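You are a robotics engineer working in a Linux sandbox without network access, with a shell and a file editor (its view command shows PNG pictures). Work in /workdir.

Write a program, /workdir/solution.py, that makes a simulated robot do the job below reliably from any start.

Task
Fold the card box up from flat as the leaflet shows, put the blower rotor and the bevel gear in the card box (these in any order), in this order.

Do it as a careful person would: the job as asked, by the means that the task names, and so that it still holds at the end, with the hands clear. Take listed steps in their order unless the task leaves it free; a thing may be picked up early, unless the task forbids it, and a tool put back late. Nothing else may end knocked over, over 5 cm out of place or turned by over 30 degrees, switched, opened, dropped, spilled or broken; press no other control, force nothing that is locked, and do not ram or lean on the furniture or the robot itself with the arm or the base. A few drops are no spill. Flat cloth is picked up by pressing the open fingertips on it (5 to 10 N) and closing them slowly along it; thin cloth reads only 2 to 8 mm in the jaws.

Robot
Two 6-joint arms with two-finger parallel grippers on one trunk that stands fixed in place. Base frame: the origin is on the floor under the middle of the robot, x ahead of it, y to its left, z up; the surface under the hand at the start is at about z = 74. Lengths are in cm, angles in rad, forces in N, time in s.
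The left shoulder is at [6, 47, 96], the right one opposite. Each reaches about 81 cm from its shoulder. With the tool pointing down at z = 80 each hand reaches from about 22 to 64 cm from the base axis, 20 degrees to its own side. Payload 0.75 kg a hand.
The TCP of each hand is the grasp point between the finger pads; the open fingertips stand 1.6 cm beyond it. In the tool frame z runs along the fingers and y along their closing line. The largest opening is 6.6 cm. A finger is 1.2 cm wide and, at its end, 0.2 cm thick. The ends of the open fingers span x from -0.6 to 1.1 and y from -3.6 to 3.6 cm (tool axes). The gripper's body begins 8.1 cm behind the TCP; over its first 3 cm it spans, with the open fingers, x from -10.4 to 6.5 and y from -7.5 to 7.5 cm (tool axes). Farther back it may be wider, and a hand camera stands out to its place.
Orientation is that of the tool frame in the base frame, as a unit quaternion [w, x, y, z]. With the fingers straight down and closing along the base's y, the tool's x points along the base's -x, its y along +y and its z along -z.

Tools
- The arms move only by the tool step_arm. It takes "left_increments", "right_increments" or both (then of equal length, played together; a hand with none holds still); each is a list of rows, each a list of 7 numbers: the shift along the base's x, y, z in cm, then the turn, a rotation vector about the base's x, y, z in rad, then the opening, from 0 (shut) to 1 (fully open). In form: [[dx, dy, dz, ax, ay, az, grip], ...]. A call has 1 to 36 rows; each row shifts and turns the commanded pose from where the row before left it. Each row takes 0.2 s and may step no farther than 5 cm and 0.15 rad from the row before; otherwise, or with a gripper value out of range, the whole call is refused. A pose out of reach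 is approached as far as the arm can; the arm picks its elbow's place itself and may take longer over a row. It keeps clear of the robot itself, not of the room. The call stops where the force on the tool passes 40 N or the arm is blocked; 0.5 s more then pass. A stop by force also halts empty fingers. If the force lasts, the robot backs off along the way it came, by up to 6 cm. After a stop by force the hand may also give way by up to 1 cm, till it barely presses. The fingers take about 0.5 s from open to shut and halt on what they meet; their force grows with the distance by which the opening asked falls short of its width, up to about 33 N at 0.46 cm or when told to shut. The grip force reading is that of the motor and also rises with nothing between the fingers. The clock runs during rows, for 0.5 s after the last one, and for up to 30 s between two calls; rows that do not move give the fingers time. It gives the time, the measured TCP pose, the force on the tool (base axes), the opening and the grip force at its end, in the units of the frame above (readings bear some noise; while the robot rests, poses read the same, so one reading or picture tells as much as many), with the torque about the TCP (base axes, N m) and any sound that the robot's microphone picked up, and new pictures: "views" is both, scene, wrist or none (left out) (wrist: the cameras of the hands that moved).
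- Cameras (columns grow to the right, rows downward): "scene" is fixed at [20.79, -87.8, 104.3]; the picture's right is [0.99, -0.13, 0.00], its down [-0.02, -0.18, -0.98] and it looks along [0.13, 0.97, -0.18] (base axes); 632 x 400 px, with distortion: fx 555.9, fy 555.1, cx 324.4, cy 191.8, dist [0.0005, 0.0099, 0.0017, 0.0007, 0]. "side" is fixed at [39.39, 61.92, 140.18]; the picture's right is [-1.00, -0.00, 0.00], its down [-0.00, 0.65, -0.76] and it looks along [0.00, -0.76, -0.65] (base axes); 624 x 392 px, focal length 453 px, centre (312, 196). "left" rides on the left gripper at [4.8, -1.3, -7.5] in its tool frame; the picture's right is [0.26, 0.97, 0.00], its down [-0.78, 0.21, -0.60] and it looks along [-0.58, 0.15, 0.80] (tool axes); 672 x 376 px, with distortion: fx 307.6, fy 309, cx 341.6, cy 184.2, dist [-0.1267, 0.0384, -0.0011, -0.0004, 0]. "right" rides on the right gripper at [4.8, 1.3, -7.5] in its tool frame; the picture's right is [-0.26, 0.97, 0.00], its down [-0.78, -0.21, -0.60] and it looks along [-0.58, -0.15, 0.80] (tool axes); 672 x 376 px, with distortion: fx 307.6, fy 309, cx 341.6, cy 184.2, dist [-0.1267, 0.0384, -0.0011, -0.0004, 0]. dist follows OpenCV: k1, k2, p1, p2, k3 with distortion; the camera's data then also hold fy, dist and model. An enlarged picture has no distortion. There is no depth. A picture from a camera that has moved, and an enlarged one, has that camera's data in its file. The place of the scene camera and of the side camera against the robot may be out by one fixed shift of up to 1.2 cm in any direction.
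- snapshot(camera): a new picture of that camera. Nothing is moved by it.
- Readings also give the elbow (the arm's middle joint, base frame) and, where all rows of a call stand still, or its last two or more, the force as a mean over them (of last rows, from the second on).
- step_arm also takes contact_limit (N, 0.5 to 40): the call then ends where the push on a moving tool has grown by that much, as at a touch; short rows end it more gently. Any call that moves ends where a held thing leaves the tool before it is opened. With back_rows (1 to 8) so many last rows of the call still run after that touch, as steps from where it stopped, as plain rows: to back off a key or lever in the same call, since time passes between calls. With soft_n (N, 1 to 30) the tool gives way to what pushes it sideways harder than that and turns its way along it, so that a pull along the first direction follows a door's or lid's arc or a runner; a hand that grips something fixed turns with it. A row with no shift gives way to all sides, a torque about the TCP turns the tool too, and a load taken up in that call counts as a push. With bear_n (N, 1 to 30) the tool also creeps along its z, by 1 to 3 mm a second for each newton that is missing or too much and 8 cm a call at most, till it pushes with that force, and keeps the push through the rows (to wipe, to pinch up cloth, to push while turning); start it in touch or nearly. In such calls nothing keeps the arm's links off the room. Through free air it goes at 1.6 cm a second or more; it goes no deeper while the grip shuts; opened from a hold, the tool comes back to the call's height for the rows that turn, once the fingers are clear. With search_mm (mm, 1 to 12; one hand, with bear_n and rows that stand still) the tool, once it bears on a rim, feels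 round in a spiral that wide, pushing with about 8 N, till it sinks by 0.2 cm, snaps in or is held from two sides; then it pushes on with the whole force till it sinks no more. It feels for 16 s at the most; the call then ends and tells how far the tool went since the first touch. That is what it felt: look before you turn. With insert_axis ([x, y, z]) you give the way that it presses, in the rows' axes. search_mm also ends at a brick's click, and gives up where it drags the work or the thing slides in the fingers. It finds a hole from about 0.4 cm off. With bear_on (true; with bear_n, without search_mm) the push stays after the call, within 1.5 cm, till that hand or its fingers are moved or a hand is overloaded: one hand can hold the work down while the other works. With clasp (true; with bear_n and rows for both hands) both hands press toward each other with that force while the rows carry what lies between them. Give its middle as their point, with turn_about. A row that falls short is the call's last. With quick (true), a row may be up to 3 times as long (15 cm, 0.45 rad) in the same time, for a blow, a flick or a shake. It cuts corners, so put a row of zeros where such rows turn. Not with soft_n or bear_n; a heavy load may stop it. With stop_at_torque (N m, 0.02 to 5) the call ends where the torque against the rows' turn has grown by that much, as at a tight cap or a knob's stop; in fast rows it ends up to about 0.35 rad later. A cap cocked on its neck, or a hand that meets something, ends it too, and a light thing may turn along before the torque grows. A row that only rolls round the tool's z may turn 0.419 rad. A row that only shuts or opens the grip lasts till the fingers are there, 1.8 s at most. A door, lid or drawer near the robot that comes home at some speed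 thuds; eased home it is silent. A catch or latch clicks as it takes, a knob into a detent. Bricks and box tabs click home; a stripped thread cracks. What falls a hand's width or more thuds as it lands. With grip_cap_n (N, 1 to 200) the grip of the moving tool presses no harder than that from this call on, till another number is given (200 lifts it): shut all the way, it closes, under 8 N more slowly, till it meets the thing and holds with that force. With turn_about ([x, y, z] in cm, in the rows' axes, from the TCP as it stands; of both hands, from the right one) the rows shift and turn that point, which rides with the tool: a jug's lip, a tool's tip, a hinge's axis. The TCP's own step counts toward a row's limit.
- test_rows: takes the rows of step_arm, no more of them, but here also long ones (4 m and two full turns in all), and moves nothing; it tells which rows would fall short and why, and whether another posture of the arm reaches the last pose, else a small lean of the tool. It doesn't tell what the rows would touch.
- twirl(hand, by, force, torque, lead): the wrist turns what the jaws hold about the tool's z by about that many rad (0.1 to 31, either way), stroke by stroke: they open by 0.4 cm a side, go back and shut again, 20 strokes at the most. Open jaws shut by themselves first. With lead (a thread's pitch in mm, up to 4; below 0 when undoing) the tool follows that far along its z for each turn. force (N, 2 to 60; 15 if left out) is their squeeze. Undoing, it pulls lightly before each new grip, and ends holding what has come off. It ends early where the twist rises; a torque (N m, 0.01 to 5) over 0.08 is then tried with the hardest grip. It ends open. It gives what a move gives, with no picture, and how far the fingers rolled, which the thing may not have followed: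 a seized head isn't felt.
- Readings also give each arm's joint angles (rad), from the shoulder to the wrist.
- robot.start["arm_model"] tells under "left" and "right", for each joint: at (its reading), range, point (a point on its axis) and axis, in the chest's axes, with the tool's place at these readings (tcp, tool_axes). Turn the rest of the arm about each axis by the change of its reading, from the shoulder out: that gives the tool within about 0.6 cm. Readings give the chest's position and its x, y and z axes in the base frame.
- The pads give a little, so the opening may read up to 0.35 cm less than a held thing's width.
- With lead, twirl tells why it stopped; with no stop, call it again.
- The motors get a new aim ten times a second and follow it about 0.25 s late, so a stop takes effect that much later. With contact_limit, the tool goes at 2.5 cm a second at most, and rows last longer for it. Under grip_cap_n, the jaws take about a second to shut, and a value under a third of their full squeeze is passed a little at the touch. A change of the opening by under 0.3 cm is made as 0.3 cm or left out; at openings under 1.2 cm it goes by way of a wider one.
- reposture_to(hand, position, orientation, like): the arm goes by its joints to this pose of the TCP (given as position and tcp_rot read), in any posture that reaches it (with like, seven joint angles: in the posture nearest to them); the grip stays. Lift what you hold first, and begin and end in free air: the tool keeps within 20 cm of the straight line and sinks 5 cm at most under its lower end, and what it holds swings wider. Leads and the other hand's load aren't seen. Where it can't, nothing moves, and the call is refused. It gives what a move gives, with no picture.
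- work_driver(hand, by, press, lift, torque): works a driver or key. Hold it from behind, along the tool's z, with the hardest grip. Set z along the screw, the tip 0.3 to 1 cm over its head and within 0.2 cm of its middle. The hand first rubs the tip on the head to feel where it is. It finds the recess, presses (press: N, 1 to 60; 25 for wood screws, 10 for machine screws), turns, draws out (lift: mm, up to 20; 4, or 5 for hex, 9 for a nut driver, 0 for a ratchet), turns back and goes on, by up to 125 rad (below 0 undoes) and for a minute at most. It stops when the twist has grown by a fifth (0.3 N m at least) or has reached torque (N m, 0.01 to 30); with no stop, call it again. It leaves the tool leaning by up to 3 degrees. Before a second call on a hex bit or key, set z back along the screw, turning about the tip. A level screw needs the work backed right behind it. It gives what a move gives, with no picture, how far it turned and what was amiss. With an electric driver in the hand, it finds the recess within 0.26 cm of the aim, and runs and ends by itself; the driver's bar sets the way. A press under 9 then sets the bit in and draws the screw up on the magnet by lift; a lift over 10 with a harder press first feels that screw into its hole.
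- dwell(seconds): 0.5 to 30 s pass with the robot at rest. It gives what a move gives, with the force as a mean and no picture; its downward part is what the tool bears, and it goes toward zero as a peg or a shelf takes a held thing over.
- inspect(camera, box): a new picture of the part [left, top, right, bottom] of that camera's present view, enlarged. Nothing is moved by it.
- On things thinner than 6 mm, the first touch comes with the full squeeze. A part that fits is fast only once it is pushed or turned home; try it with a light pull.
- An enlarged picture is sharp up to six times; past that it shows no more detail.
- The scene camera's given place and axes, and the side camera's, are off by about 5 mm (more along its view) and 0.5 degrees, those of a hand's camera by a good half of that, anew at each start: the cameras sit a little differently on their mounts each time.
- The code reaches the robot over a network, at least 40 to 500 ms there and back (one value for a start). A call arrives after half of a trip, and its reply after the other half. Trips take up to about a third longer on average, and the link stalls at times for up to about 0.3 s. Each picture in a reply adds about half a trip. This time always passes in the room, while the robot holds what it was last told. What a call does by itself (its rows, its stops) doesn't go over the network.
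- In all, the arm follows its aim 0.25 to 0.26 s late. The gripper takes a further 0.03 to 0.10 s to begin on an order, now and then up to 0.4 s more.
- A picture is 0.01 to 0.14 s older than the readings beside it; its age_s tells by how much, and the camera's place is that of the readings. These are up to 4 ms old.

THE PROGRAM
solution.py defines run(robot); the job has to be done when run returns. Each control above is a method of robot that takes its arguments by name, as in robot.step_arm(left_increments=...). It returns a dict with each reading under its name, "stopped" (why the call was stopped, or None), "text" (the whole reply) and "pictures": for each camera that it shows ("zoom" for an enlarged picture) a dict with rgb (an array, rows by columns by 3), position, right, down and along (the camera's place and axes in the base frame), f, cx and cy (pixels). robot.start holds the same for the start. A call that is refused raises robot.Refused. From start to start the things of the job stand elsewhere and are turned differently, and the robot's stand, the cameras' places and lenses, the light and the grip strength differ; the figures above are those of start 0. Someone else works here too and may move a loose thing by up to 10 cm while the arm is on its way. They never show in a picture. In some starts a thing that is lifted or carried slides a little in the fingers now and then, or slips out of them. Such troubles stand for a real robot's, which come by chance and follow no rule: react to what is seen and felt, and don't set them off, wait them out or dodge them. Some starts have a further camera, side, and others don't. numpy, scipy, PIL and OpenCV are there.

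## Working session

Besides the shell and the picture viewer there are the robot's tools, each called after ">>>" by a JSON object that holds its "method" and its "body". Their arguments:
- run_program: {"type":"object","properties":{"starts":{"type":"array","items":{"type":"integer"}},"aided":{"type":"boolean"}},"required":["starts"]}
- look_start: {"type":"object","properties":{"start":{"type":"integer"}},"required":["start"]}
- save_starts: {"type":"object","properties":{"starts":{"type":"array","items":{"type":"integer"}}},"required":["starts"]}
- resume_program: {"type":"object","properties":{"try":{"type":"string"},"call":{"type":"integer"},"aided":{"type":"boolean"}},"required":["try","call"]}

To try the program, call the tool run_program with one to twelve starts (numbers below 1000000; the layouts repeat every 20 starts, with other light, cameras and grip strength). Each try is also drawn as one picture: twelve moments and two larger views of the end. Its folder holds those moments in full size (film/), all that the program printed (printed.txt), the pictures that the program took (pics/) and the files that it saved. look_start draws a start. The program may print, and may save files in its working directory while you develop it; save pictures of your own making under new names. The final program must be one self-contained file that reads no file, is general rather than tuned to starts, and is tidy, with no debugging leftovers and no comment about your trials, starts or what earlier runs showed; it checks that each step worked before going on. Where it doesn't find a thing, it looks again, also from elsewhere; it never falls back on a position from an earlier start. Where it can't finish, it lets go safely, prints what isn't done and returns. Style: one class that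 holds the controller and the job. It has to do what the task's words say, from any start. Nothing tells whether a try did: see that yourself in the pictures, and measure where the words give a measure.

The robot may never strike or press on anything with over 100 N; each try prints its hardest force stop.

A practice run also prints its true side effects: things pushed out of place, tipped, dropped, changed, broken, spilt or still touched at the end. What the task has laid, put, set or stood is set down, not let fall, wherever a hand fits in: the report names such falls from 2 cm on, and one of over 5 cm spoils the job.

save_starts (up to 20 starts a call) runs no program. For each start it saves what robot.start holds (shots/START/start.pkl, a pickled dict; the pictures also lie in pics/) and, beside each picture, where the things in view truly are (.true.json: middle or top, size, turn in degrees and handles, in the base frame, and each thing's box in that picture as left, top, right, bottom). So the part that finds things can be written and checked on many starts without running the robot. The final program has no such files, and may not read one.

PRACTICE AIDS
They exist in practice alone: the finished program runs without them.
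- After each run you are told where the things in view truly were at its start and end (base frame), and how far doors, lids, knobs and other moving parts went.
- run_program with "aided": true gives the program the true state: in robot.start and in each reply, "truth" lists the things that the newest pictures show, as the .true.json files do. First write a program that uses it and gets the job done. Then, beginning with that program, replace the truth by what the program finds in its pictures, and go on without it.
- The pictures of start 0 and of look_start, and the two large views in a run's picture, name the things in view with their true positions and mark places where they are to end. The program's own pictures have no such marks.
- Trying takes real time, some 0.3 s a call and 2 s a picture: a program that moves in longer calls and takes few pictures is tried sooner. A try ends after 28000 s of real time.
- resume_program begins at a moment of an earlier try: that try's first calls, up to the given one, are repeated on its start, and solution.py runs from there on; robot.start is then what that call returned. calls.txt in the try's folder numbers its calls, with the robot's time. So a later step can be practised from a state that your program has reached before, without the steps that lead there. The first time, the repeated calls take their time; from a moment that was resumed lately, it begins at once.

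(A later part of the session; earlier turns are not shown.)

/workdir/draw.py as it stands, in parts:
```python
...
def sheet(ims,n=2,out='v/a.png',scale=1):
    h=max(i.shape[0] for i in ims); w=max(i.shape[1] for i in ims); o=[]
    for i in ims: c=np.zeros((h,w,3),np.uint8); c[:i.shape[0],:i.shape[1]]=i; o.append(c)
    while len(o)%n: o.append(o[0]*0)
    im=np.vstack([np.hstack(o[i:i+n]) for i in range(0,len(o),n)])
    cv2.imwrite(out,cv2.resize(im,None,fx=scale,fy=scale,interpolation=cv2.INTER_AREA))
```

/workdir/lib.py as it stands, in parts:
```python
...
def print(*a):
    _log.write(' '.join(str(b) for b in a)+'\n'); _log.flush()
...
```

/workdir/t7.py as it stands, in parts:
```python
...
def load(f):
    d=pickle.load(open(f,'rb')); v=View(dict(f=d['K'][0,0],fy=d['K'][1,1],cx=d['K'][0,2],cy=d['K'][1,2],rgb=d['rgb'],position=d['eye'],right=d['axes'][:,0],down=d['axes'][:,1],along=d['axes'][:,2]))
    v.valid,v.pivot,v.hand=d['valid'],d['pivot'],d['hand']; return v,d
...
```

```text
truly, at the start (base frame, cm): card box middle [42.0, 9.5, 74.1], turned -93.0 degrees; blower rotor middle [34.2, -25.7, 75.7], turned -148.0 degrees; card box inside top [42.4, 9.5, 74.3], turned -93.0 degrees; bevel gear middle [38.4, -32.5, 75.6], turned -148.0 degrees; card box front wall middle [32.2, 10.1, 74.1], turned to 0.0 degrees (shut 90.0, open 0.0); card box right inner wall middle [40.8, -11.4, 74.1], turned to 0.0 degrees (shut 90.0, open 0.0); order tray middle [36.3, -29.1, 74.6], turned -148.0 degrees; card box right front ear middle [31.5, -3.4, 74.1], turned to 0.0 degrees (shut 90.0, open 0.0); card box right wall top middle [41.0, -7.9, 74.1], turned to 0.0 degrees (shut 90.0, open 0.0); card box right outer wall middle [41.2, -4.5, 74.1], turned to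 0.0 degrees (shut 90.0, open 0.0); card box back wall middle [51.8, 9.0, 74.1], turned to 0.0 degrees (shut 90.0, open 0.0); card box left front ear middle [33.1, 23.5, 74.1], turned to 0.0 degrees (shut 90.0, open 0.0); card box left outer wall middle [42.8, 23.5, 74.1], turned to 0.0 degrees (shut 90.0, open 0.0); card box right back ear middle [50.9, -4.5, 74.1], turned to 0.0 degrees (shut 90.0, open 0.0); card box left wall top middle [43.0, 27.0, 74.1], turned to 0.0 degrees (shut 90.0, open 0.0); card box left back ear middle [52.4, 22.4, 74.1], turned to 0.0 degrees (shut 90.0, open 0.0)
truly, at the end (base frame, cm): card box middle [42.0, 9.5, 74.1], turned -93.0 degrees; blower rotor middle [34.2, -25.7, 75.7], turned -148.0 degrees; card box inside top [42.4, 9.5, 74.3], turned -93.0 degrees; bevel gear middle [38.4, -32.5, 75.6], turned -148.0 degrees; card box left front ear middle [33.1, 23.5, 74.1], turned to 0.0 degrees (shut 90.0, open 0.0); card box front wall middle [32.2, 10.1, 74.1], turned to 0.0 degrees (shut 90.0, open 0.0); card box left outer wall middle [42.8, 23.5, 74.1], turned to 0.0 degrees (shut 90.0, open 0.0); order tray middle [36.3, -29.1, 74.6], turned -148.0 degrees; card box right inner wall middle [40.8, -11.4, 74.1], turned to 0.0 degrees (shut 90.0, open 0.0); card box left wall top middle [43.0, 27.0, 74.1], turned to 0.0 degrees (shut 90.0, open 0.0); card box right front ear middle [31.5, -3.4, 74.1], turned to 0.0 degrees (shut 90.0, open 0.0); card box right wall top middle [41.0, -7.9, 74.1], turned to 0.0 degrees (shut 90.0, open 0.0); card box left inner wall middle [43.1, 30.4, 74.1], turned to 0.0 degrees (shut 90.0, open 0.0); card box right outer wall middle [41.2, -4.5, 74.1], turned to 0.0 degrees (shut 90.0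, open 0.0); card box left back ear middle [52.4, 22.4, 74.1], turned to 0.0 degrees (shut 90.0, open 0.0); card box back wall middle [51.8, 9.0, 74.1], turned to 0.0 degrees (shut 90.0, open 0.0)
truly, parts that move: card box front wall turns from 90 (shut) to 0 (open) degrees: 0 at the start, 0 to 0 on the way, 0 at the end; card box right inner wall turns from 90 (shut) to 0 (open) degrees: 0 at the start, 0 to 0 on the way, 0 at the end; card box right front ear turns from 90 (shut) to 0 (open) degrees: 0 at the start, 0 to 0 on the way, 0 at the end; card box right wall top turns from 90 (shut) to 0 (open) degrees: 0 at the start, 0 to 0 on the way, 0 at the end; card box right outer wall turns from 90 (shut) to 0 (open) degrees: 0 at the start, 0 to 0 on the way, 0 at the end; card box back wall turns from 90 (shut) to 0 (open) degrees: 0 at the start, 0 to 0 on the way, 0 at the end; card box left front ear turns from 90 (shut) to 0 (open) degrees: 0 at the start, 0 to 0 on the way, 0 at the end; card box left outer wall turns from 90 (shut) to 0 (open) degrees: 0 at the start, 0 to 0 on the way, 0 at the end

start 7: the program ran to its end; ended at 2 s after 1 calls; force stops 0; side effects: none; picture: runs/067_start7/film.png
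truly, at the start (base frame, cm): card box middle [40.1, 1.0, 74.1], turned -98.0 degrees; blower rotor middle [27.1, -32.9, 75.7], turned -64.0 degrees; card box inside top [40.5, 0.9, 74.3], turned -98.0 degrees; bevel gear middle [34.3, -29.4, 75.6], turned -64.0 degrees; order tray middle [30.7, -31.2, 74.6], turned -64.0 degrees; card box front wall middle [30.4, 2.3, 74.1], turned to 0.0 degrees (shut 90.0, open 0.0); card box right inner wall middle [37.2, -19.8, 74.1], turned to 0.0 degrees (shut 90.0, open 0.0); card box right front ear middle [28.7, -11.1, 74.1], turned to 0.0 degrees (shut 90.0, open 0.0); card box right wall top middle [37.7, -16.4, 74.1], turned to 0.0 degrees (shut 90.0, open 0.0); card box left front ear middle [32.4, 15.7, 74.1], turned to 0.0 degrees (shut 90.0, open 0.0); folded teal t-shirt middle [57.2, -45.0, 79.2], turned -90.0 degrees; card box right outer wall middle [38.2, -12.9, 74.1], turned to 0.0 degrees (shut 90.0, open 0.0); card box left outer wall middle [42.1, 14.8, 74.1], turned to 0.0 degrees (shut 90.0, open 0.0); folded teal t-shirt middle [58.3, -45.1, 77.1], turned -89.0 degrees; card box back wall middle [49.9, -0.4, 74.1], turned to 0.0 degrees (shut 90.0, open 0.0); folded teal t-shirt middle [57.4, -44.8, 75.0], turned -91.0 degrees
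truly, at the end (base frame, cm): card box middle [40.1, 1.0, 74.1], turned -98.0 degrees; blower rotor middle [27.1, -32.9, 75.7], turned -64.0 degrees; card box inside top [40.5, 0.9, 74.3], turned -98.0 degrees; bevel gear middle [34.3, -29.4, 75.6], turned -64.0 degrees; card box left front ear middle [32.4, 15.7, 74.1], turned to 0.0 degrees (shut 90.0, open 0.0); card box right inner wall middle [37.2, -19.8, 74.1], turned to 0.0 degrees (shut 90.0, open 0.0); card box right wall top middle [37.7, -16.4, 74.1], turned to 0.0 degrees (shut 90.0, open 0.0); card box right front ear middle [28.7, -11.1, 74.1], turned to 0.0 degrees (shut 90.0, open 0.0); card box right outer wall middle [38.2, -12.9, 74.1], turned to 0.0 degrees (shut 90.0, open 0.0); order tray middle [30.7, -31.2, 74.6], turned -64.0 degrees; card box left outer wall middle [42.1, 14.8, 74.1], turned to 0.0 degrees (shut 90.0, open 0.0); card box left wall top middle [42.6, 18.3, 74.1], turned to 0.0 degrees (shut 90.0, open 0.0); card box front wall middle [30.4, 2.3, 74.1], turned to 0.0 degrees (shut 90.0, open 0.0); card box left inner wall middle [43.1, 21.7, 74.1], turned to 0.0 degrees (shut 90.0, open 0.0); card box right back ear middle [47.9, -13.7, 74.1], turned to 0.0 degrees (shut 90.0, open 0.0); card box left back ear middle [51.6, 13.0, 74.1], turned to 0.0 degrees (shut 90.0, open 0.0)
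truly, parts that move: card box front wall turns from 90 (shut) to 0 (open) degrees: 0 at the start, 0 to 0 on the way, 0 at the end; card box right inner wall turns from 90 (shut) to 0 (open) degrees: 0 at the start, 0 to 0 on the way, 0 at the end; card box right front ear turns from 90 (shut) to 0 (open) degrees: 0 at the start, 0 to 0 on the way, 0 at the end; card box right wall top turns from 90 (shut) to 0 (open) degrees: 0 at the start, 0 to 0 on the way, 0 at the end; card box left front ear turns from 90 (shut) to 0 (open) degrees: 0 at the start, 0 to 0 on the way, 0 at the end; card box right outer wall turns from 90 (shut) to 0 (open) degrees: 0 at the start, 0 to 0 on the way, 0 at the end; card box left outer wall turns from 90 (shut) to 0 (open) degrees: 0 at the start, 0 to 0 on the way, 0 at the end; card box back wall turns from 90 (shut) to 0 (open) degrees: 0 at the start, 0 to 0 on the way, 0 at the end

start 8: the program ran to its end; ended at 1 s after 1 calls; force stops 0; side effects: none; picture: runs/067_start8/film.png
truly, at the start (base frame, cm): card box middle [28.0, 8.8, 74.1], turned -107.0 degrees; blower rotor middle [26.7, -22.7, 75.7], turned -97.0 degrees; card box inside top [28.3, 8.7, 74.3], turned -107.0 degrees; bevel gear middle [34.6, -23.7, 75.6], turned -97.0 degrees; card box back wall middle [37.4, 6.0, 74.1], turned to 0.0 degrees (shut 90.0, open 0.0); card box left back ear middle [41.1, 18.9, 74.1], turned to 0.0 degrees (shut 90.0, open 0.0); card box left outer wall middle [32.0, 22.2, 74.1], turned to 0.0 degrees (shut 90.0, open 0.0); card box left wall top middle [33.0, 25.5, 74.1], turned to 0.0 degrees (shut 90.0, open 0.0); order tray middle [30.7, -23.2, 74.6], turned -97.0 degrees; card box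 front wall middle [18.6, 11.6, 74.1], turned to 0.0 degrees (shut 90.0, open 0.0); card box right back ear middle [33.4, -6.9, 74.1], turned to 0.0 degrees (shut 90.0, open 0.0); card box left front ear middle [22.6, 24.5, 74.1], turned to 0.0 degrees (shut 90.0, open 0.0); card box left inner wall middle [34.0, 28.8, 74.1], turned to 0.0 degrees (shut 90.0, open 0.0); card box right inner wall middle [22.0, -11.3, 74.1], turned to 0.0 degrees (shut 90.0, open 0.0); card box right outer wall middle [23.9, -4.6, 74.1], turned to 0.0 degrees (shut 90.0, open 0.0); card box right wall top middle [22.9, -8.0, 74.1], turned to 0.0 degrees (shut 90.0, open 0.0)
truly, at the end (base frame, cm): card box middle [28.0, 8.8, 74.1], turned -107.0 degrees; blower rotor middle [26.7, -22.7, 75.7], turned -97.0 degrees; card box inside top [28.3, 8.7, 74.3], turned -107.0 degrees; bevel gear middle [34.6, -23.7, 75.6], turned -97.0 degrees; order tray middle [30.7, -23.2, 74.6], turned -97.0 degrees; card box left outer wall middle [32.0, 22.2, 74.1], turned to 0.0 degrees (shut 90.0, open 0.0); card box left wall top middle [33.0, 25.5, 74.1], turned to 0.0 degrees (shut 90.0, open 0.0); card box left front ear middle [22.6, 24.5, 74.1], turned to 0.0 degrees (shut 90.0, open 0.0); card box left back ear middle [41.1, 18.9, 74.1], turned to 0.0 degrees (shut 90.0, open 0.0); card box right inner wall middle [22.0, -11.3, 74.1], turned to 0.0 degrees (shut 90.0, open 0.0); card box left inner wall middle [34.0, 28.8, 74.1], turned to 0.0 degrees (shut 90.0, open 0.0); card box front wall middle [18.6, 11.6, 74.1], turned to 0.0 degrees (shut 90.0, open 0.0); card box right back ear middle [33.4, -6.9, 74.1], turned to 0.0 degrees (shut 90.0, open 0.0); card box back wall middle [37.4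, 6.0, 74.1], turned to 0.0 degrees (shut 90.0, open 0.0); card box right wall top middle [22.9, -8.0, 74.1], turned to 0.0 degrees (shut 90.0, open 0.0); card box right outer wall middle [23.9, -4.6, 74.1], turned to 0.0 degrees (shut 90.0, open 0.0)
truly, parts that move: card box back wall turns from 90 (shut) to 0 (open) degrees: 0 at the start, 0 to 0 on the way, 0 at the end; card box left back ear turns from 90 (shut) to 0 (open) degrees: 0 at the start, 0 to 0 on the way, 0 at the end; card box left outer wall turns from 90 (shut) to 0 (open) degrees: 0 at the start, 0 to 0 on the way, 0 at the end; card box left wall top turns from 90 (shut) to 0 (open) degrees: 0 at the start, 0 to 0 on the way, 0 at the end; card box front wall turns from 90 (shut) to 0 (open) degrees: 0 at the start, 0 to 0 on the way, 0 at the end; card box right back ear turns from 90 (shut) to 0 (open) degrees: 0 at the start, 0 to 0 on the way, 0 at the end; card box left front ear turns from 90 (shut) to 0 (open) degrees: 0 at the start, 0 to 0 on the way, 0 at the end; card box left inner wall turns from 90 (shut) to 0 (open) degrees: 0 at the start, 0 to 0 on the way, 0 at the end

start 9: the program ran to its end; ended at 2 s after 1 calls; force stops 0; side effects: none; picture: runs/067_start9/film.png
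truly, at the start (base frame, cm): card box middle [34.0, 18.8, 74.1], turned -67.0 degrees; blower rotor middle [38.0, -21.7, 75.7], turned -68.0 degrees; card box inside top [34.4, 19.0, 74.3], turned -67.0 degrees; bevel gear middle [45.4, -18.6, 75.6], turned -68.0 degrees; card box back wall middle [43.0, 22.7, 74.1], turned to 0.0 degrees (shut 90.0, open 0.0); card box right outer wall middle [39.4, 6.0, 74.1], turned to 0.0 degrees (shut 90.0, open 0.0); card box right back ear middle [48.2, 10.2, 74.1], turned to 0.0 degrees (shut 90.0, open 0.0); card box front wall middle [24.9, 15.0, 74.1], turned to 0.0 degrees (shut 90.0, open 0.0); card box right wall top middle [40.8, 2.7, 74.1], turned to 0.0 degrees (shut 90.0, open 0.0); order tray middle [41.7, -20.1, 74.6], turned -68.0 degrees; card box right front ear middle [30.3, 2.7, 74.1], turned to 0.0 degrees (shut 90.0, open 0.0); card box right inner wall middle [42.1, -0.4, 74.1], turned to 0.0 degrees (shut 90.0, open 0.0); card box left outer wall middle [28.5, 31.7, 74.1], turned to 0.0 degrees (shut 90.0, open 0.0); card box left back ear middle [37.6, 35.0, 74.1], turned to 0.0 degrees (shut 90.0, open 0.0); card box left wall top middle [27.2, 35.0, 74.1], turned to 0.0 degrees (shut 90.0, open 0.0); card box left front ear middle [19.8, 27.5, 74.1], turned to 0.0 degrees (shut 90.0, open 0.0)
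truly, at the end (base frame, cm): card box middle [34.0, 18.8, 74.1], turned -67.0 degrees; blower rotor middle [38.0, -21.7, 75.7], turned -68.0 degrees; card box inside top [34.4, 19.0, 74.3], turned -67.0 degrees; bevel gear middle [45.4, -18.6, 75.6], turned -68.0 degrees; card box front wall middle [24.9, 15.0, 74.1], turned to 0.0 degrees (shut 90.0, open 0.0); order tray middle [41.7, -20.1, 74.6], turned -68.0 degrees; card box back wall middle [43.0, 22.7, 74.1], turned to 0.0 degrees (shut 90.0, open 0.0); card box right front ear middle [30.3, 2.7, 74.1], turned to 0.0 degrees (shut 90.0, open 0.0); card box right outer wall middle [39.4, 6.0, 74.1], turned to 0.0 degrees (shut 90.0, open 0.0); card box left front ear middle [19.8, 27.5, 74.1], turned to 0.0 degrees (shut 90.0, open 0.0); card box left outer wall middle [28.5, 31.7, 74.1], turned to 0.0 degrees (shut 90.0, open 0.0); card box right wall top middle [40.8, 2.7, 74.1], turned to 0.0 degrees (shut 90.0, open 0.0); card box left wall top middle [27.2, 35.0, 74.1], turned to 0.0 degrees (shut 90.0, open 0.0); card box right back ear middle [48.2, 10.2, 74.1], turned to 0.0 degrees (shut 90.0, open 0.0); card box left back ear middle [37.6, 35.0, 74.1], turned to 0.0 degrees (shut 90.0, open 0.0); card box right inner wall middle [42.1, -0.4, 74.1], turned to 0.0 degrees (shut 90.0, open 0.0)
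truly, parts that move: card box back wall turns from 90 (shut) to 0 (open) degrees: 0 at the start, 0 to 0 on the way, 0 at the end; card box right outer wall turns from 90 (shut) to 0 (open) degrees: 0 at the start, 0 to 0 on the way, 0 at the end; card box right back ear turns from 90 (shut) to 0 (open) degrees: 0 at the start, 0 to 0 on the way, 0 at the end; card box front wall turns from 90 (shut) to 0 (open) degrees: 0 at the start, 0 to 0 on the way, 0 at the end; card box right wall top turns from 90 (shut) to 0 (open) degrees: 0 at the start, 0 to 0 on the way, 0 at the end; card box right front ear turns from 90 (shut) to 0 (open) degrees: 0 at the start, 0 to 0 on the way, 0 at the end; card box right inner wall turns from 90 (shut) to 0 (open) degrees: 0 at the start, 0 to 0 on the way, 0 at the end; card box left outer wall turns from 90 (shut) to 0 (open) degrees: 0 at the start, 0 to 0 on the way, 0 at the end

start 10: the program ran to its end; ended at 3 s after 1 calls; force stops 0; side effects: none; picture: runs/067_start10/film.png
truly, at the start (base frame, cm): card box middle [35.0, 14.2, 74.1], turned -90.0 degrees; blower rotor middle [31.6, -16.5, 75.7], turned -112.0 degrees; card box inside top [35.4, 14.2, 74.3], turned -90.0 degrees; bevel gear middle [39.0, -19.6, 75.6], turned -112.0 degrees; card box left back ear middle [44.8, 27.6, 74.1], turned to 0.0 degrees (shut 90.0, open 0.0); card box left outer wall middle [35.1, 28.2, 74.1], turned to 0.0 degrees (shut 90.0, open 0.0); card box left wall top middle [35.1, 31.7, 74.1], turned to 0.0 degrees (shut 90.0, open 0.0); card box back wall middle [44.9, 14.2, 74.1], turned to 0.0 degrees (shut 90.0, open 0.0); card box left inner wall middle [35.1, 35.1, 74.1], turned to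 0.0 degrees (shut 90.0, open 0.0); card box right inner wall middle [35.0, -6.7, 74.1], turned to 0.0 degrees (shut 90.0, open 0.0); order tray middle [35.3, -18.0, 74.6], turned -112.0 degrees; card box right wall top middle [35.0, -3.3, 74.1], turned to 0.0 degrees (shut 90.0, open 0.0); card box right outer wall middle [35.0, 0.2, 74.1], turned to 0.0 degrees (shut 90.0, open 0.0); card box left front ear middle [25.4, 27.7, 74.1], turned to 0.0 degrees (shut 90.0, open 0.0); card box right front ear middle [25.3, 0.7, 74.1], turned to 0.0 degrees (shut 90.0, open 0.0); card box right back ear middle [44.7, 0.7, 74.1], turned to 0.0 degrees (shut 90.0, open 0.0)
truly, at the end (base frame, cm): card box middle [35.0, 14.2, 74.1], turned -90.0 degrees; blower rotor middle [31.6, -16.5, 75.7], turned -112.0 degrees; card box inside top [35.4, 14.2, 74.3], turned -90.0 degrees; bevel gear middle [39.0, -19.6, 75.6], turned -112.0 degrees; order tray middle [35.3, -18.0, 74.6], turned -112.0 degrees; card box front wall middle [25.2, 14.2, 74.1], turned to 0.0 degrees (shut 90.0, open 0.0); card box left front ear middle [25.4, 27.7, 74.1], turned to 0.0 degrees (shut 90.0, open 0.0); card box left outer wall middle [35.1, 28.2, 74.1], turned to 0.0 degrees (shut 90.0, open 0.0); card box right inner wall middle [35.0, -6.7, 74.1], turned to 0.0 degrees (shut 90.0, open 0.0); card box back wall middle [44.9, 14.2, 74.1], turned to 0.0 degrees (shut 90.0, open 0.0); card box right front ear middle [25.3, 0.7, 74.1], turned to 0.0 degrees (shut 90.0, open 0.0); card box left wall top middle [35.1, 31.7, 74.1], turned to 0.0 degrees (shut 90.0, open 0.0); card box right wall top middle [35.0, -3.3, 74.1], turned to 0.0 degrees (shut 90.0, open 0.0); card box right outer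 wall middle [35.0, 0.2, 74.1], turned to 0.0 degrees (shut 90.0, open 0.0); card box left back ear middle [44.8, 27.6, 74.1], turned to 0.0 degrees (shut 90.0, open 0.0); card box left inner wall middle [35.1, 35.1, 74.1], turned to 0.0 degrees (shut 90.0, open 0.0)
truly, parts that move: card box left back ear turns from 90 (shut) to 0 (open) degrees: 0 at the start, 0 to 0 on the way, 0 at the end; card box left outer wall turns from 90 (shut) to 0 (open) degrees: 0 at the start, 0 to 0 on the way, 0 at the end; card box left wall top turns from 90 (shut) to 0 (open) degrees: 0 at the start, 0 to 0 on the way, 0 at the end; card box back wall turns from 90 (shut) to 0 (open) degrees: 0 at the start, 0 to 0 on the way, 0 at the end; card box left inner wall turns from 90 (shut) to 0 (open) degrees: 0 at the start, 0 to 0 on the way, 0 at the end; card box right inner wall turns from 90 (shut) to 0 (open) degrees: 0 at the start, 0 to 0 on the way, 0 at the end; card box right wall top turns from 90 (shut) to 0 (open) degrees: 0 at the start, 0 to 0 on the way, 0 at the end; card box right outer wall turns from 90 (shut) to 0 (open) degrees: 0 at the start, 0 to 0 on the way, 0 at the end

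start 11: the program ran to its end; ended at 3 s after 1 calls; force stops 0; side effects: none; picture: runs/067_start11/film.png
truly, at the start (base frame, cm): card box middle [40.7, 1.1, 74.1], turned -102.0 degrees; blower rotor middle [32.9, -31.3, 75.7], turned -168.0 degrees; card box inside top [41.1, 1.0, 74.3], turned -102.0 degrees; bevel gear middle [34.7, -39.1, 75.6], turned -168.0 degrees; folded teal t-shirt middle [57.2, -45.0, 79.2], turned -90.0 degrees; folded teal t-shirt middle [58.3, -45.1, 77.1], turned -89.0 degrees; order tray middle [33.8, -35.2, 74.6], turned -168.0 degrees; folded teal t-shirt middle [57.5, -44.7, 75.0], turned -91.0 degrees; card box front wall middle [31.1, 3.1, 74.1], turned to 0.0 degrees (shut 90.0, open 0.0); card box right front ear middle [28.4, -10.1, 74.1], turned to 0.0 degrees (shut 90.0, open 0.0); card box right outer wall middle [37.8, -12.6, 74.1], turned to 0.0 degrees (shut 90.0, open 0.0); card box right inner wall middle [36.3, -19.4, 74.1], turned to 0.0 degrees (shut 90.0, open 0.0); card box left front ear middle [34.1, 16.3, 74.1], turned to 0.0 degrees (shut 90.0, open 0.0); card box right wall top middle [37.1, -16.0, 74.1], turned to 0.0 degrees (shut 90.0, open 0.0); card box left outer wall middle [43.7, 14.7, 74.1], turned to 0.0 degrees (shut 90.0, open 0.0); card box back wall middle [50.3, -1.0, 74.1], turned to 0.0 degrees (shut 90.0, open 0.0)
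truly, at the end (base frame, cm): card box middle [40.7, 1.1, 74.1], turned -102.0 degrees; blower rotor middle [32.9, -31.3, 75.7], turned -168.0 degrees; card box inside top [41.1, 1.0, 74.3], turned -102.0 degrees; bevel gear middle [34.7, -39.1, 75.6], turned -168.0 degrees; card box left front ear middle [34.1, 16.3, 74.1], turned to 0.0 degrees (shut 90.0, open 0.0); card box right inner wall middle [36.3, -19.4, 74.1], turned to 0.0 degrees (shut 90.0, open 0.0); card box right wall top middle [37.1, -16.0, 74.1], turned to 0.0 degrees (shut 90.0, open 0.0); card box right front ear middle [28.4, -10.1, 74.1], turned to 0.0 degrees (shut 90.0, open 0.0); card box right outer wall middle [37.8, -12.6, 74.1], turned to 0.0 degrees (shut 90.0, open 0.0); card box front wall middle [31.1, 3.1, 74.1], turned to 0.0 degrees (shut 90.0, open 0.0); card box left outer wall middle [43.7, 14.7, 74.1], turned to 0.0 degrees (shut 90.0, open 0.0); card box left wall top middle [44.4, 18.2, 74.1], turned to 0.0 degrees (shut 90.0, open 0.0); card box left inner wall middle [45.1, 21.5, 74.1], turned to 0.0 degrees (shut 90.0, open 0.0); order tray middle [33.8, -35.2, 74.6], turned -168.0 degrees; card box right back ear middle [47.4, -14.2, 74.1], turned to 0.0 degrees (shut 90.0, open 0.0); card box left back ear middle [53.0, 12.2, 74.1], turned to 0.0 degrees (shut 90.0, open 0.0)
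truly, parts that move: card box front wall turns from 90 (shut) to 0 (open) degrees: 0 at the start, 0 to 0 on the way, 0 at the end; card box right front ear turns from 90 (shut) to 0 (open) degrees: 0 at the start, 0 to 0 on the way, 0 at the end; card box right outer wall turns from 90 (shut) to 0 (open) degrees: 0 at the start, 0 to 0 on the way, 0 at the end; card box right inner wall turns from 90 (shut) to 0 (open) degrees: 0 at the start, 0 to 0 on the way, 0 at the end; card box left front ear turns from 90 (shut) to 0 (open) degrees: 0 at the start, 0 to 0 on the way, 0 at the end; card box right wall top turns from 90 (shut) to 0 (open) degrees: 0 at the start, 0 to 0 on the way, 0 at the end; card box left outer wall turns from 90 (shut) to 0 (open) degrees: 0 at the start, 0 to 0 on the way, 0 at the end; card box back wall turns from 90 (shut) to 0 (open) degrees: 0 at the start, 0 to 0 on the way, 0 at the end
```

```bash
cd /workdir; ls -ld --time-style=full-iso runs/* | tail -13; cat $(ls -d runs/* | tail -1)/log.txt; for d in $(ls -d runs/* | tail -12); do head -1 $d/log.txt; done
```

```text
drwxr-xr-x 4 agent agent 4096 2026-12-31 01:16:15.520794103 +0000 runs/066_start10
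drwxr-xr-x 4 agent agent 4096 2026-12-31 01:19:23.020800956 +0000 runs/067_start0
drwxr-xr-x 4 agent agent 4096 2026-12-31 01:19:45.264801769 +0000 runs/067_start1
drwxr-xr-x 4 agent agent 4096 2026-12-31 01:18:56.448799985 +0000 runs/067_start10
drwxr-xr-x 4 agent agent 4096 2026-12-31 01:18:58.420800057 +0000 runs/067_start11
drwxr-xr-x 4 agent agent 4096 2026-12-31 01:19:45.044801761 +0000 runs/067_start2
drwxr-xr-x 4 agent agent 4096 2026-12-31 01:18:52.596799844 +0000 runs/067_start3
drwxr-xr-x 4 agent agent 4096 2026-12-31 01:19:41.464801631 +0000 runs/067_start4
drwxr-xr-x 4 agent agent 4096 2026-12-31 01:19:27.816801132 +0000 runs/067_start5
drwxr-xr-x 4 agent agent 4096 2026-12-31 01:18:54.412799911 +0000 runs/067_start6
drwxr-xr-x 4 agent agent 4096 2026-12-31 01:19:27.212801110 +0000 runs/067_start7
drwxr-xr-x 4 agent agent 4096 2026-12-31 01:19:25.904801062 +0000 runs/067_start8
drwxr-xr-x 4 agent agent 4096 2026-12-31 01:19:49.712801932 +0000 runs/067_start9
[np.True_, np.True_] [array([37.8 , 16.96, 95.5 ]), array([ 32.29, -13.29,  97.49])]
time_s: 1.6
left_position: [29.97, 17.18, 99.39]
left_tcp_rot: [-0.131, 0.001, 0.991, 0.003]
left_ft_force: [4.6, -2.9, 1.3]
left_ft_torque: [-0.01, -0.09, -0.09]
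left_opening: 6.6
left_grasp_force: 0.0
left_joint angles: [0.798, 0.216, 0.0, 1.534, 0.185, 1.581, 0.778]
left_elbow: [14.6, 38.18, 124.0]
right_position: [29.69, -19.15, 99.43]
right_tcp_rot: [-0.132, 0.001, 0.991, -0.002]
right_ft_force: [4.5, 4.6, 0.8]
right_ft_torque: [0.03, -0.12, -0.05]
right_opening: 6.6
right_grasp_force: 0.1
right_joint angles: [0.768, 0.164, 0.0, 1.604, 0.18, 1.567, 0.752]
right_elbow: [13.7, -39.5, 124.6]
left joints allow a turn about the tool's z of: [3.84, -2.269]
right joints allow a turn about the tool's z of: [2.269, -3.665]
chest position: [-0.01, -0.01, 95.99]
chest axes: [[1.0, 0.0, 0.0], [0.0, 1.0, 0.0], [0.0, 0.0, 1.0]]
['scene', 'right', 'left']
[np.True_, np.True_] [array([ 28.25,   4.1 , 105.67]), array([ 37.82, -36.6 ,  96.68])]
[np.True_, np.True_] [array([ 38.98,  36.9 , 104.37]), array([ 34.52,  -4.07, 100.28])]
[np.True_, np.True_] [array([45.33, 26.89, 96.03]), array([ 33.03, -11.14, 100.56])]
[np.True_, np.True_] [array([ 28.49,   0.03, 103.93]), array([ 42.91, -40.03, 100.82])]
[np.True_, np.True_] [array([ 36.2 ,  20.16, 101.86]), array([ 27.79,  -6.13, 103.07])]
[np.True_, np.True_] [array([35.86, 30.15, 95.34]), array([ 33.33, -10.26, 100.91])]
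[np.True_, np.True_] [array([42.91, 23.12, 95.97]), array([ 27.91,  -5.52, 104.55])]
[np.True_, np.True_] [array([ 32.48,  13.2 , 100.43]), array([ 39.  , -22.22, 100.42])]
[np.True_, np.True_] [array([ 34.39,   5.83, 100.97]), array([ 37.01, -18.67, 100.28])]
[np.True_, np.True_] [array([ 28.47,   1.68, 103.43]), array([ 32.67, -34.8 , 101.11])]
[np.True_, np.True_] [array([ 33.39,  10.27, 100.48]), array([ 30.74, -16.8 , 103.87])]
[np.True_, np.True_] [array([37.8 , 16.96, 95.5 ]), array([ 32.29, -13.29,  97.49])]
```

```bash
cd /workdir && cat draw.py; python3 - <<'P'
import pickle,cv2,numpy as np
from draw import sheet
ims=[]
for s in (0,1,3,5,8,11):
    d=pickle.load(open(f'runs/067_start{s}/survey.pkl','rb'))
    for h in ('left','right'):
        ims.append(cv2.putText(d[h]['rgb'][:,:,::-1].copy(),f'{s}{h}',(3,20),0,.7,(255,255,0),2))
sheet(ims,4,scale=0.7)
P
```

```text
from vis import *
def overlay(view,box,angles,radius=3):
    im=np.clip(255*(view.rgb[:,:,::-1]/255.)**.7,0,255).astype(np.uint8).copy()
    im[view.valid==0]=im[view.valid==0]//2+np.uint8([60,0,0])
    panel,points,normal,err,found=match_edges(view,place_panels(box,angles),radius)
    for p,e,f in zip(view.project(points),err,found):
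        cv2.circle(im,tuple(np.int32(p*8)),10,(0,200,0) if f and abs(e)<1.5 else (0,255,255) if f else (0,0,255),-1,cv2.LINE_AA,3)
    return im
def sheet(ims,n=2,out='v/a.png',scale=1):
    h=max(i.shape[0] for i in ims); w=max(i.shape[1] for i in ims); o=[]
    for i in ims: c=np.zeros((h,w,3),np.uint8); c[:i.shape[0],:i.shape[1]]=i; o.append(c)
    while len(o)%n: o.append(o[0]*0)
    im=np.vstack([np.hstack(o[i:i+n]) for i in range(0,len(o),n)])
    cv2.imwrite(out,cv2.resize(im,None,fx=scale,fy=scale,interpolation=cv2.INTER_AREA))
```

View /workdir/v/a.png

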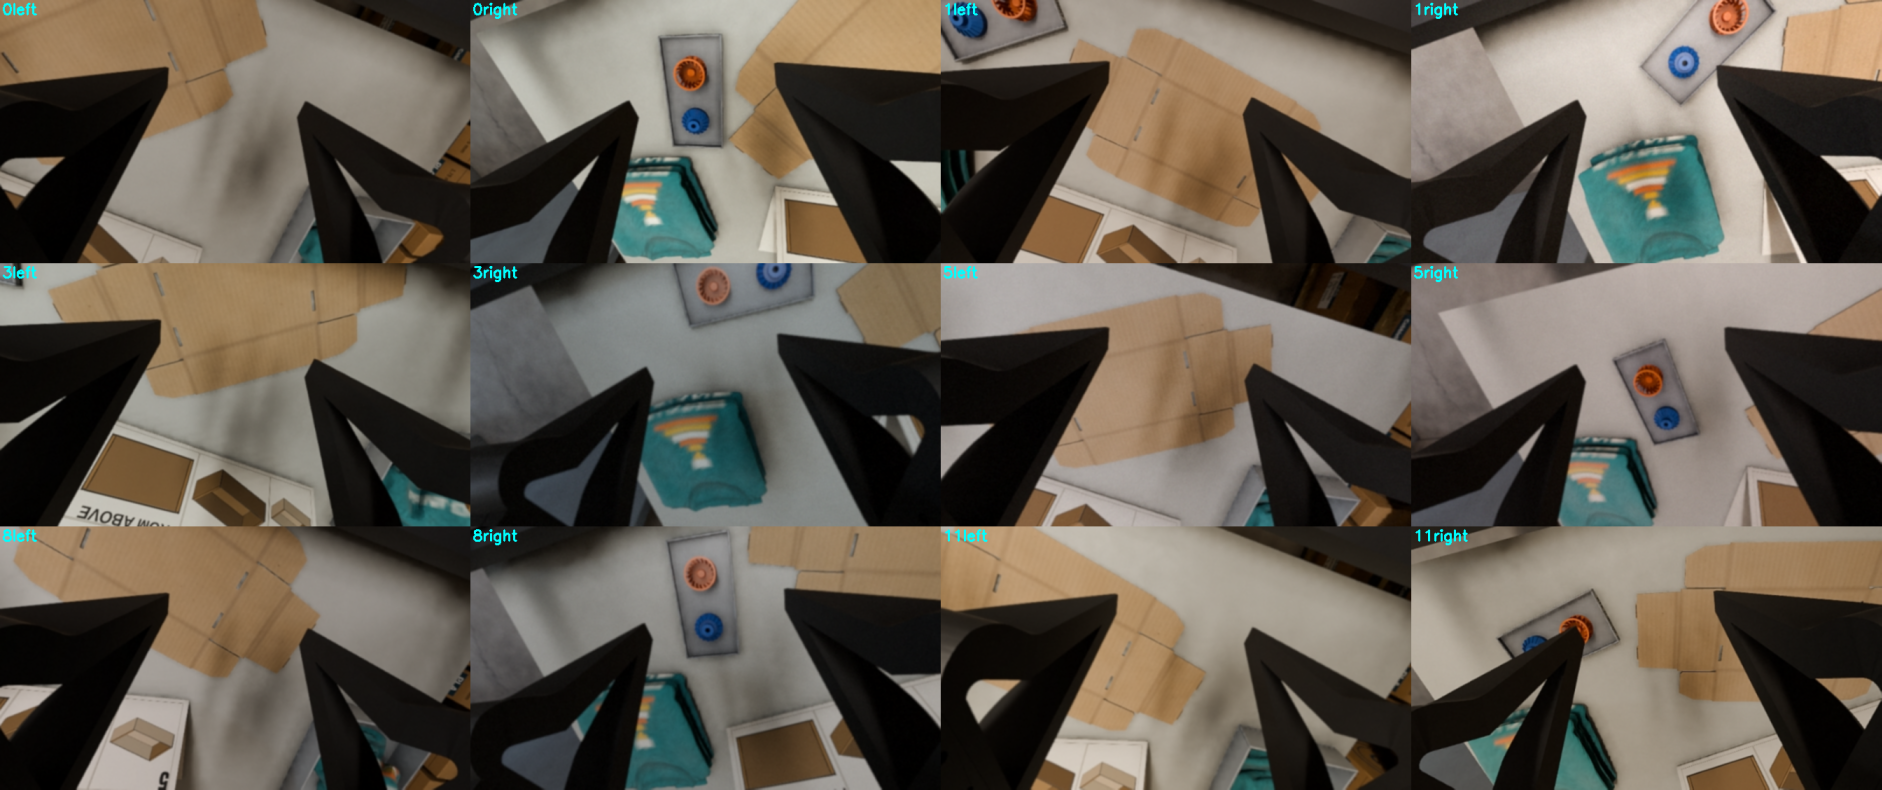

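```bash
cd /workdir && cat > t9.py <<'P'
import pickle,cv2,numpy as np
from vis import *
np.set_printoptions(precision=2,suppress=True,linewidth=200)
for s in range(12):
    d=pickle.load(open(f'runs/067_start{s}/survey.pkl','rb'))
    for h in ('left','right'):
        rgb=d[h]['rgb'].astype(float); v=d[h]['valid']>0
        r,g,b=rgb.transpose(2,0,1); t=(r-b)/(r+b+12); L=rgb.mean(2); sat=(rgb.max(2)-rgb.min(2))/(rgb.max(2)+6)
        tb=v&(sat<0.2)&(L>60); w=np.median(rgb[tb],0)
        c=v&(t>0.15)&(r>60)&(g>.62*r); k=np.median(rgb[c],0)
        kk=k/w*w.mean()
        print(s,h[0],'table',w,'%.2f'%((w[0]-w[2])/(w[0]+w[2]+12)),'card',k,'tint %.2f'%((k[0]-k[2])/(k[0]+k[2]+12)),'wb %.2f'%((kk[0]-kk[2])/(kk[0]+kk[2]+12)),'hue %.2f'%((kk[0]-kk[1])/(kk[0]-kk[2])),np.percentile(t[c],[5,95]))
P
python3 t9.py; ls shots/0 shots/0/pics; python3 -c "
import json;d=json.load(open('/workdir/shots/0/pics/000_right.true.json'));print([t for t in (d if isinstance(d,list) else d['things']) if 'card box' not in t['name']])"
```

```text
0 l table [143. 135. 124.] 0.07 card [151. 118.  82.] tint 0.28 wb 0.22 hue 0.46 [0.25 0.4 ]
0 r table [168. 165. 153.] 0.05 card [182. 147. 103.] tint 0.27 wb 0.22 hue 0.47 [0.23 0.38]
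1 l table [167. 157. 144.] 0.07 card [161. 124.  87.] tint 0.28 wb 0.22 hue 0.48 [0.2 0.4]
1 r table [196. 185. 176.] 0.05 card [216. 173. 130.] tint 0.24 wb 0.19 hue 0.46 [0.19 0.48]
2 l table [169. 166. 162.] 0.02 card [167. 138. 107.] tint 0.21 wb 0.19 hue 0.48 [0.16 0.34]
2 r table [175. 166. 159.] 0.05 card [191. 157. 127.] tint 0.19 wb 0.15 hue 0.50 [0.17 0.31]
3 l table [141. 138. 128.] 0.05 card [152. 124.  86.] tint 0.26 wb 0.22 hue 0.44 [0.22 0.37]
3 r table [120. 124. 122.] -0.01 card [130. 110.  81.] tint 0.22 wb 0.23 hue 0.47 [0.19 0.37]
4 l table [193. 175. 158.] 0.10 card [178. 135.  95.] tint 0.29 wb 0.20 hue 0.47 [0.16 0.44]
4 r table [168. 168. 156.] 0.04 card [191. 163. 122.] tint 0.21 wb 0.18 hue 0.47 [0.19 0.34]
5 l table [159. 153. 150.] 0.03 card [154. 124.  95.] tint 0.23 wb 0.20 hue 0.47 [0.18 0.34]
5 r table [161. 150. 144.] 0.05 card [159. 124.  99.] tint 0.22 wb 0.17 hue 0.54 [0.18 0.37]
6 l table [142. 140. 134.] 0.03 card [142. 116.  85.] tint 0.24 wb 0.21 hue 0.47 [0.19 0.34]
6 r table [152. 158. 156.] -0.01 card [160. 139. 106.] tint 0.19 wb 0.21 hue 0.46 [0.16 0.27]
7 l table [150. 139. 130.] 0.07 card [155. 120.  86.] tint 0.27 wb 0.21 hue 0.46 [0.18 0.33]
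7 r table [155. 150. 142.] 0.04 card [158. 125.  90.] tint 0.26 wb 0.22 hue 0.48 [0.22 0.36]
8 l table [130. 124. 115.] 0.06 card [149. 119.  84.] tint 0.27 wb 0.21 hue 0.45 [0.2  0.33]
8 r table [124. 122. 117.] 0.03 card [149. 122.  90.] tint 0.24 wb 0.21 hue 0.47 [0.2  0.36]
9 l table [153. 148. 131.] 0.07 card [156. 125.  82.] tint 0.30 wb 0.23 hue 0.44 [0.23 0.39]
9 r table [150. 145. 134.] 0.05 card [158. 126.  88.] tint 0.27 wb 0.22 hue 0.46 [0.21 0.4 ]
10 l table [151. 142. 131.] 0.07 card [159. 124.  85.] tint 0.29 wb 0.23 hue 0.44 [0.24 0.39]
10 r table [157. 147. 134.] 0.08 card [176. 137.  94.] tint 0.29 wb 0.22 hue 0.45 [0.19 0.4 ]
11 l table [167. 159. 146.] 0.06 card [179. 145. 105.] tint 0.25 wb 0.19 hue 0.45 [0.18 0.34]
11 r table [161. 151. 136.] 0.08 card [152. 119.  80.] tint 0.30 wb 0.22 hue 0.44 [0.18 0.4 ]
shots/0:
pics
start.pkl

shots/0/pics:
000_left.json
000_left.png
000_left.true.json
000_right.json
000_right.png
000_right.true.json
000_scene.json
000_scene.png
000_scene.true.json
000_side.json
000_side.png
000_side.true.json
[{'name': 'blower rotor', 'centre': [32.0, -25.2, 75.7], 'size': [4.4, 4.4, 2.6], 'yaw': -102.0, 'tilt': 0, 'foot_top_z': [74.4, 77.0]}, {'name': 'bevel gear', 'centre': [39.9, -26.9, 75.6], 'size': [4.1, 4.1, 2.4], 'yaw': -102.0, 'tilt': 0, 'foot_top_z': [74.4, 76.8], 'box': [447, -19, 504, 35]}, {'name': 'order tray', 'centre': [35.9, -26.0, 74.6], 'size': [9.0, 18.0, 1.2], 'yaw': -102.0, 'tilt': 0, 'foot_top_z': [74.0, 75.2], 'box': [414, -20, 536, 66]}, {'name': 'folded teal t-shirt', 'centre': [57.2, -40.0, 79.2], 'size': [21.5, 24.4, 2.1], 'yaw': -90.0, 'tilt': 0, 'foot_top_z': [78.1, 80.2], 'box': [253, 101, 460, 267]}, {'name': 'folded teal t-shirt', 'centre': [58.3, -40.1, 77.1], 'size': [21.5, 24.4, 2.1], 'yaw':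 -89.0, 'tilt': 0, 'foot_top_z': [75.9, 78.3], 'box': [265, 97, 433, 133]}, {'name': 'folded teal t-shirt', 'centre': [57.4, -39.8, 75.0], 'size': [21.5, 24.4, 2.1], 'yaw': -91.0, 'tilt': 0, 'foot_top_z': [73.8, 76.2], 'box': [269, 84, 454, 169]}]
```

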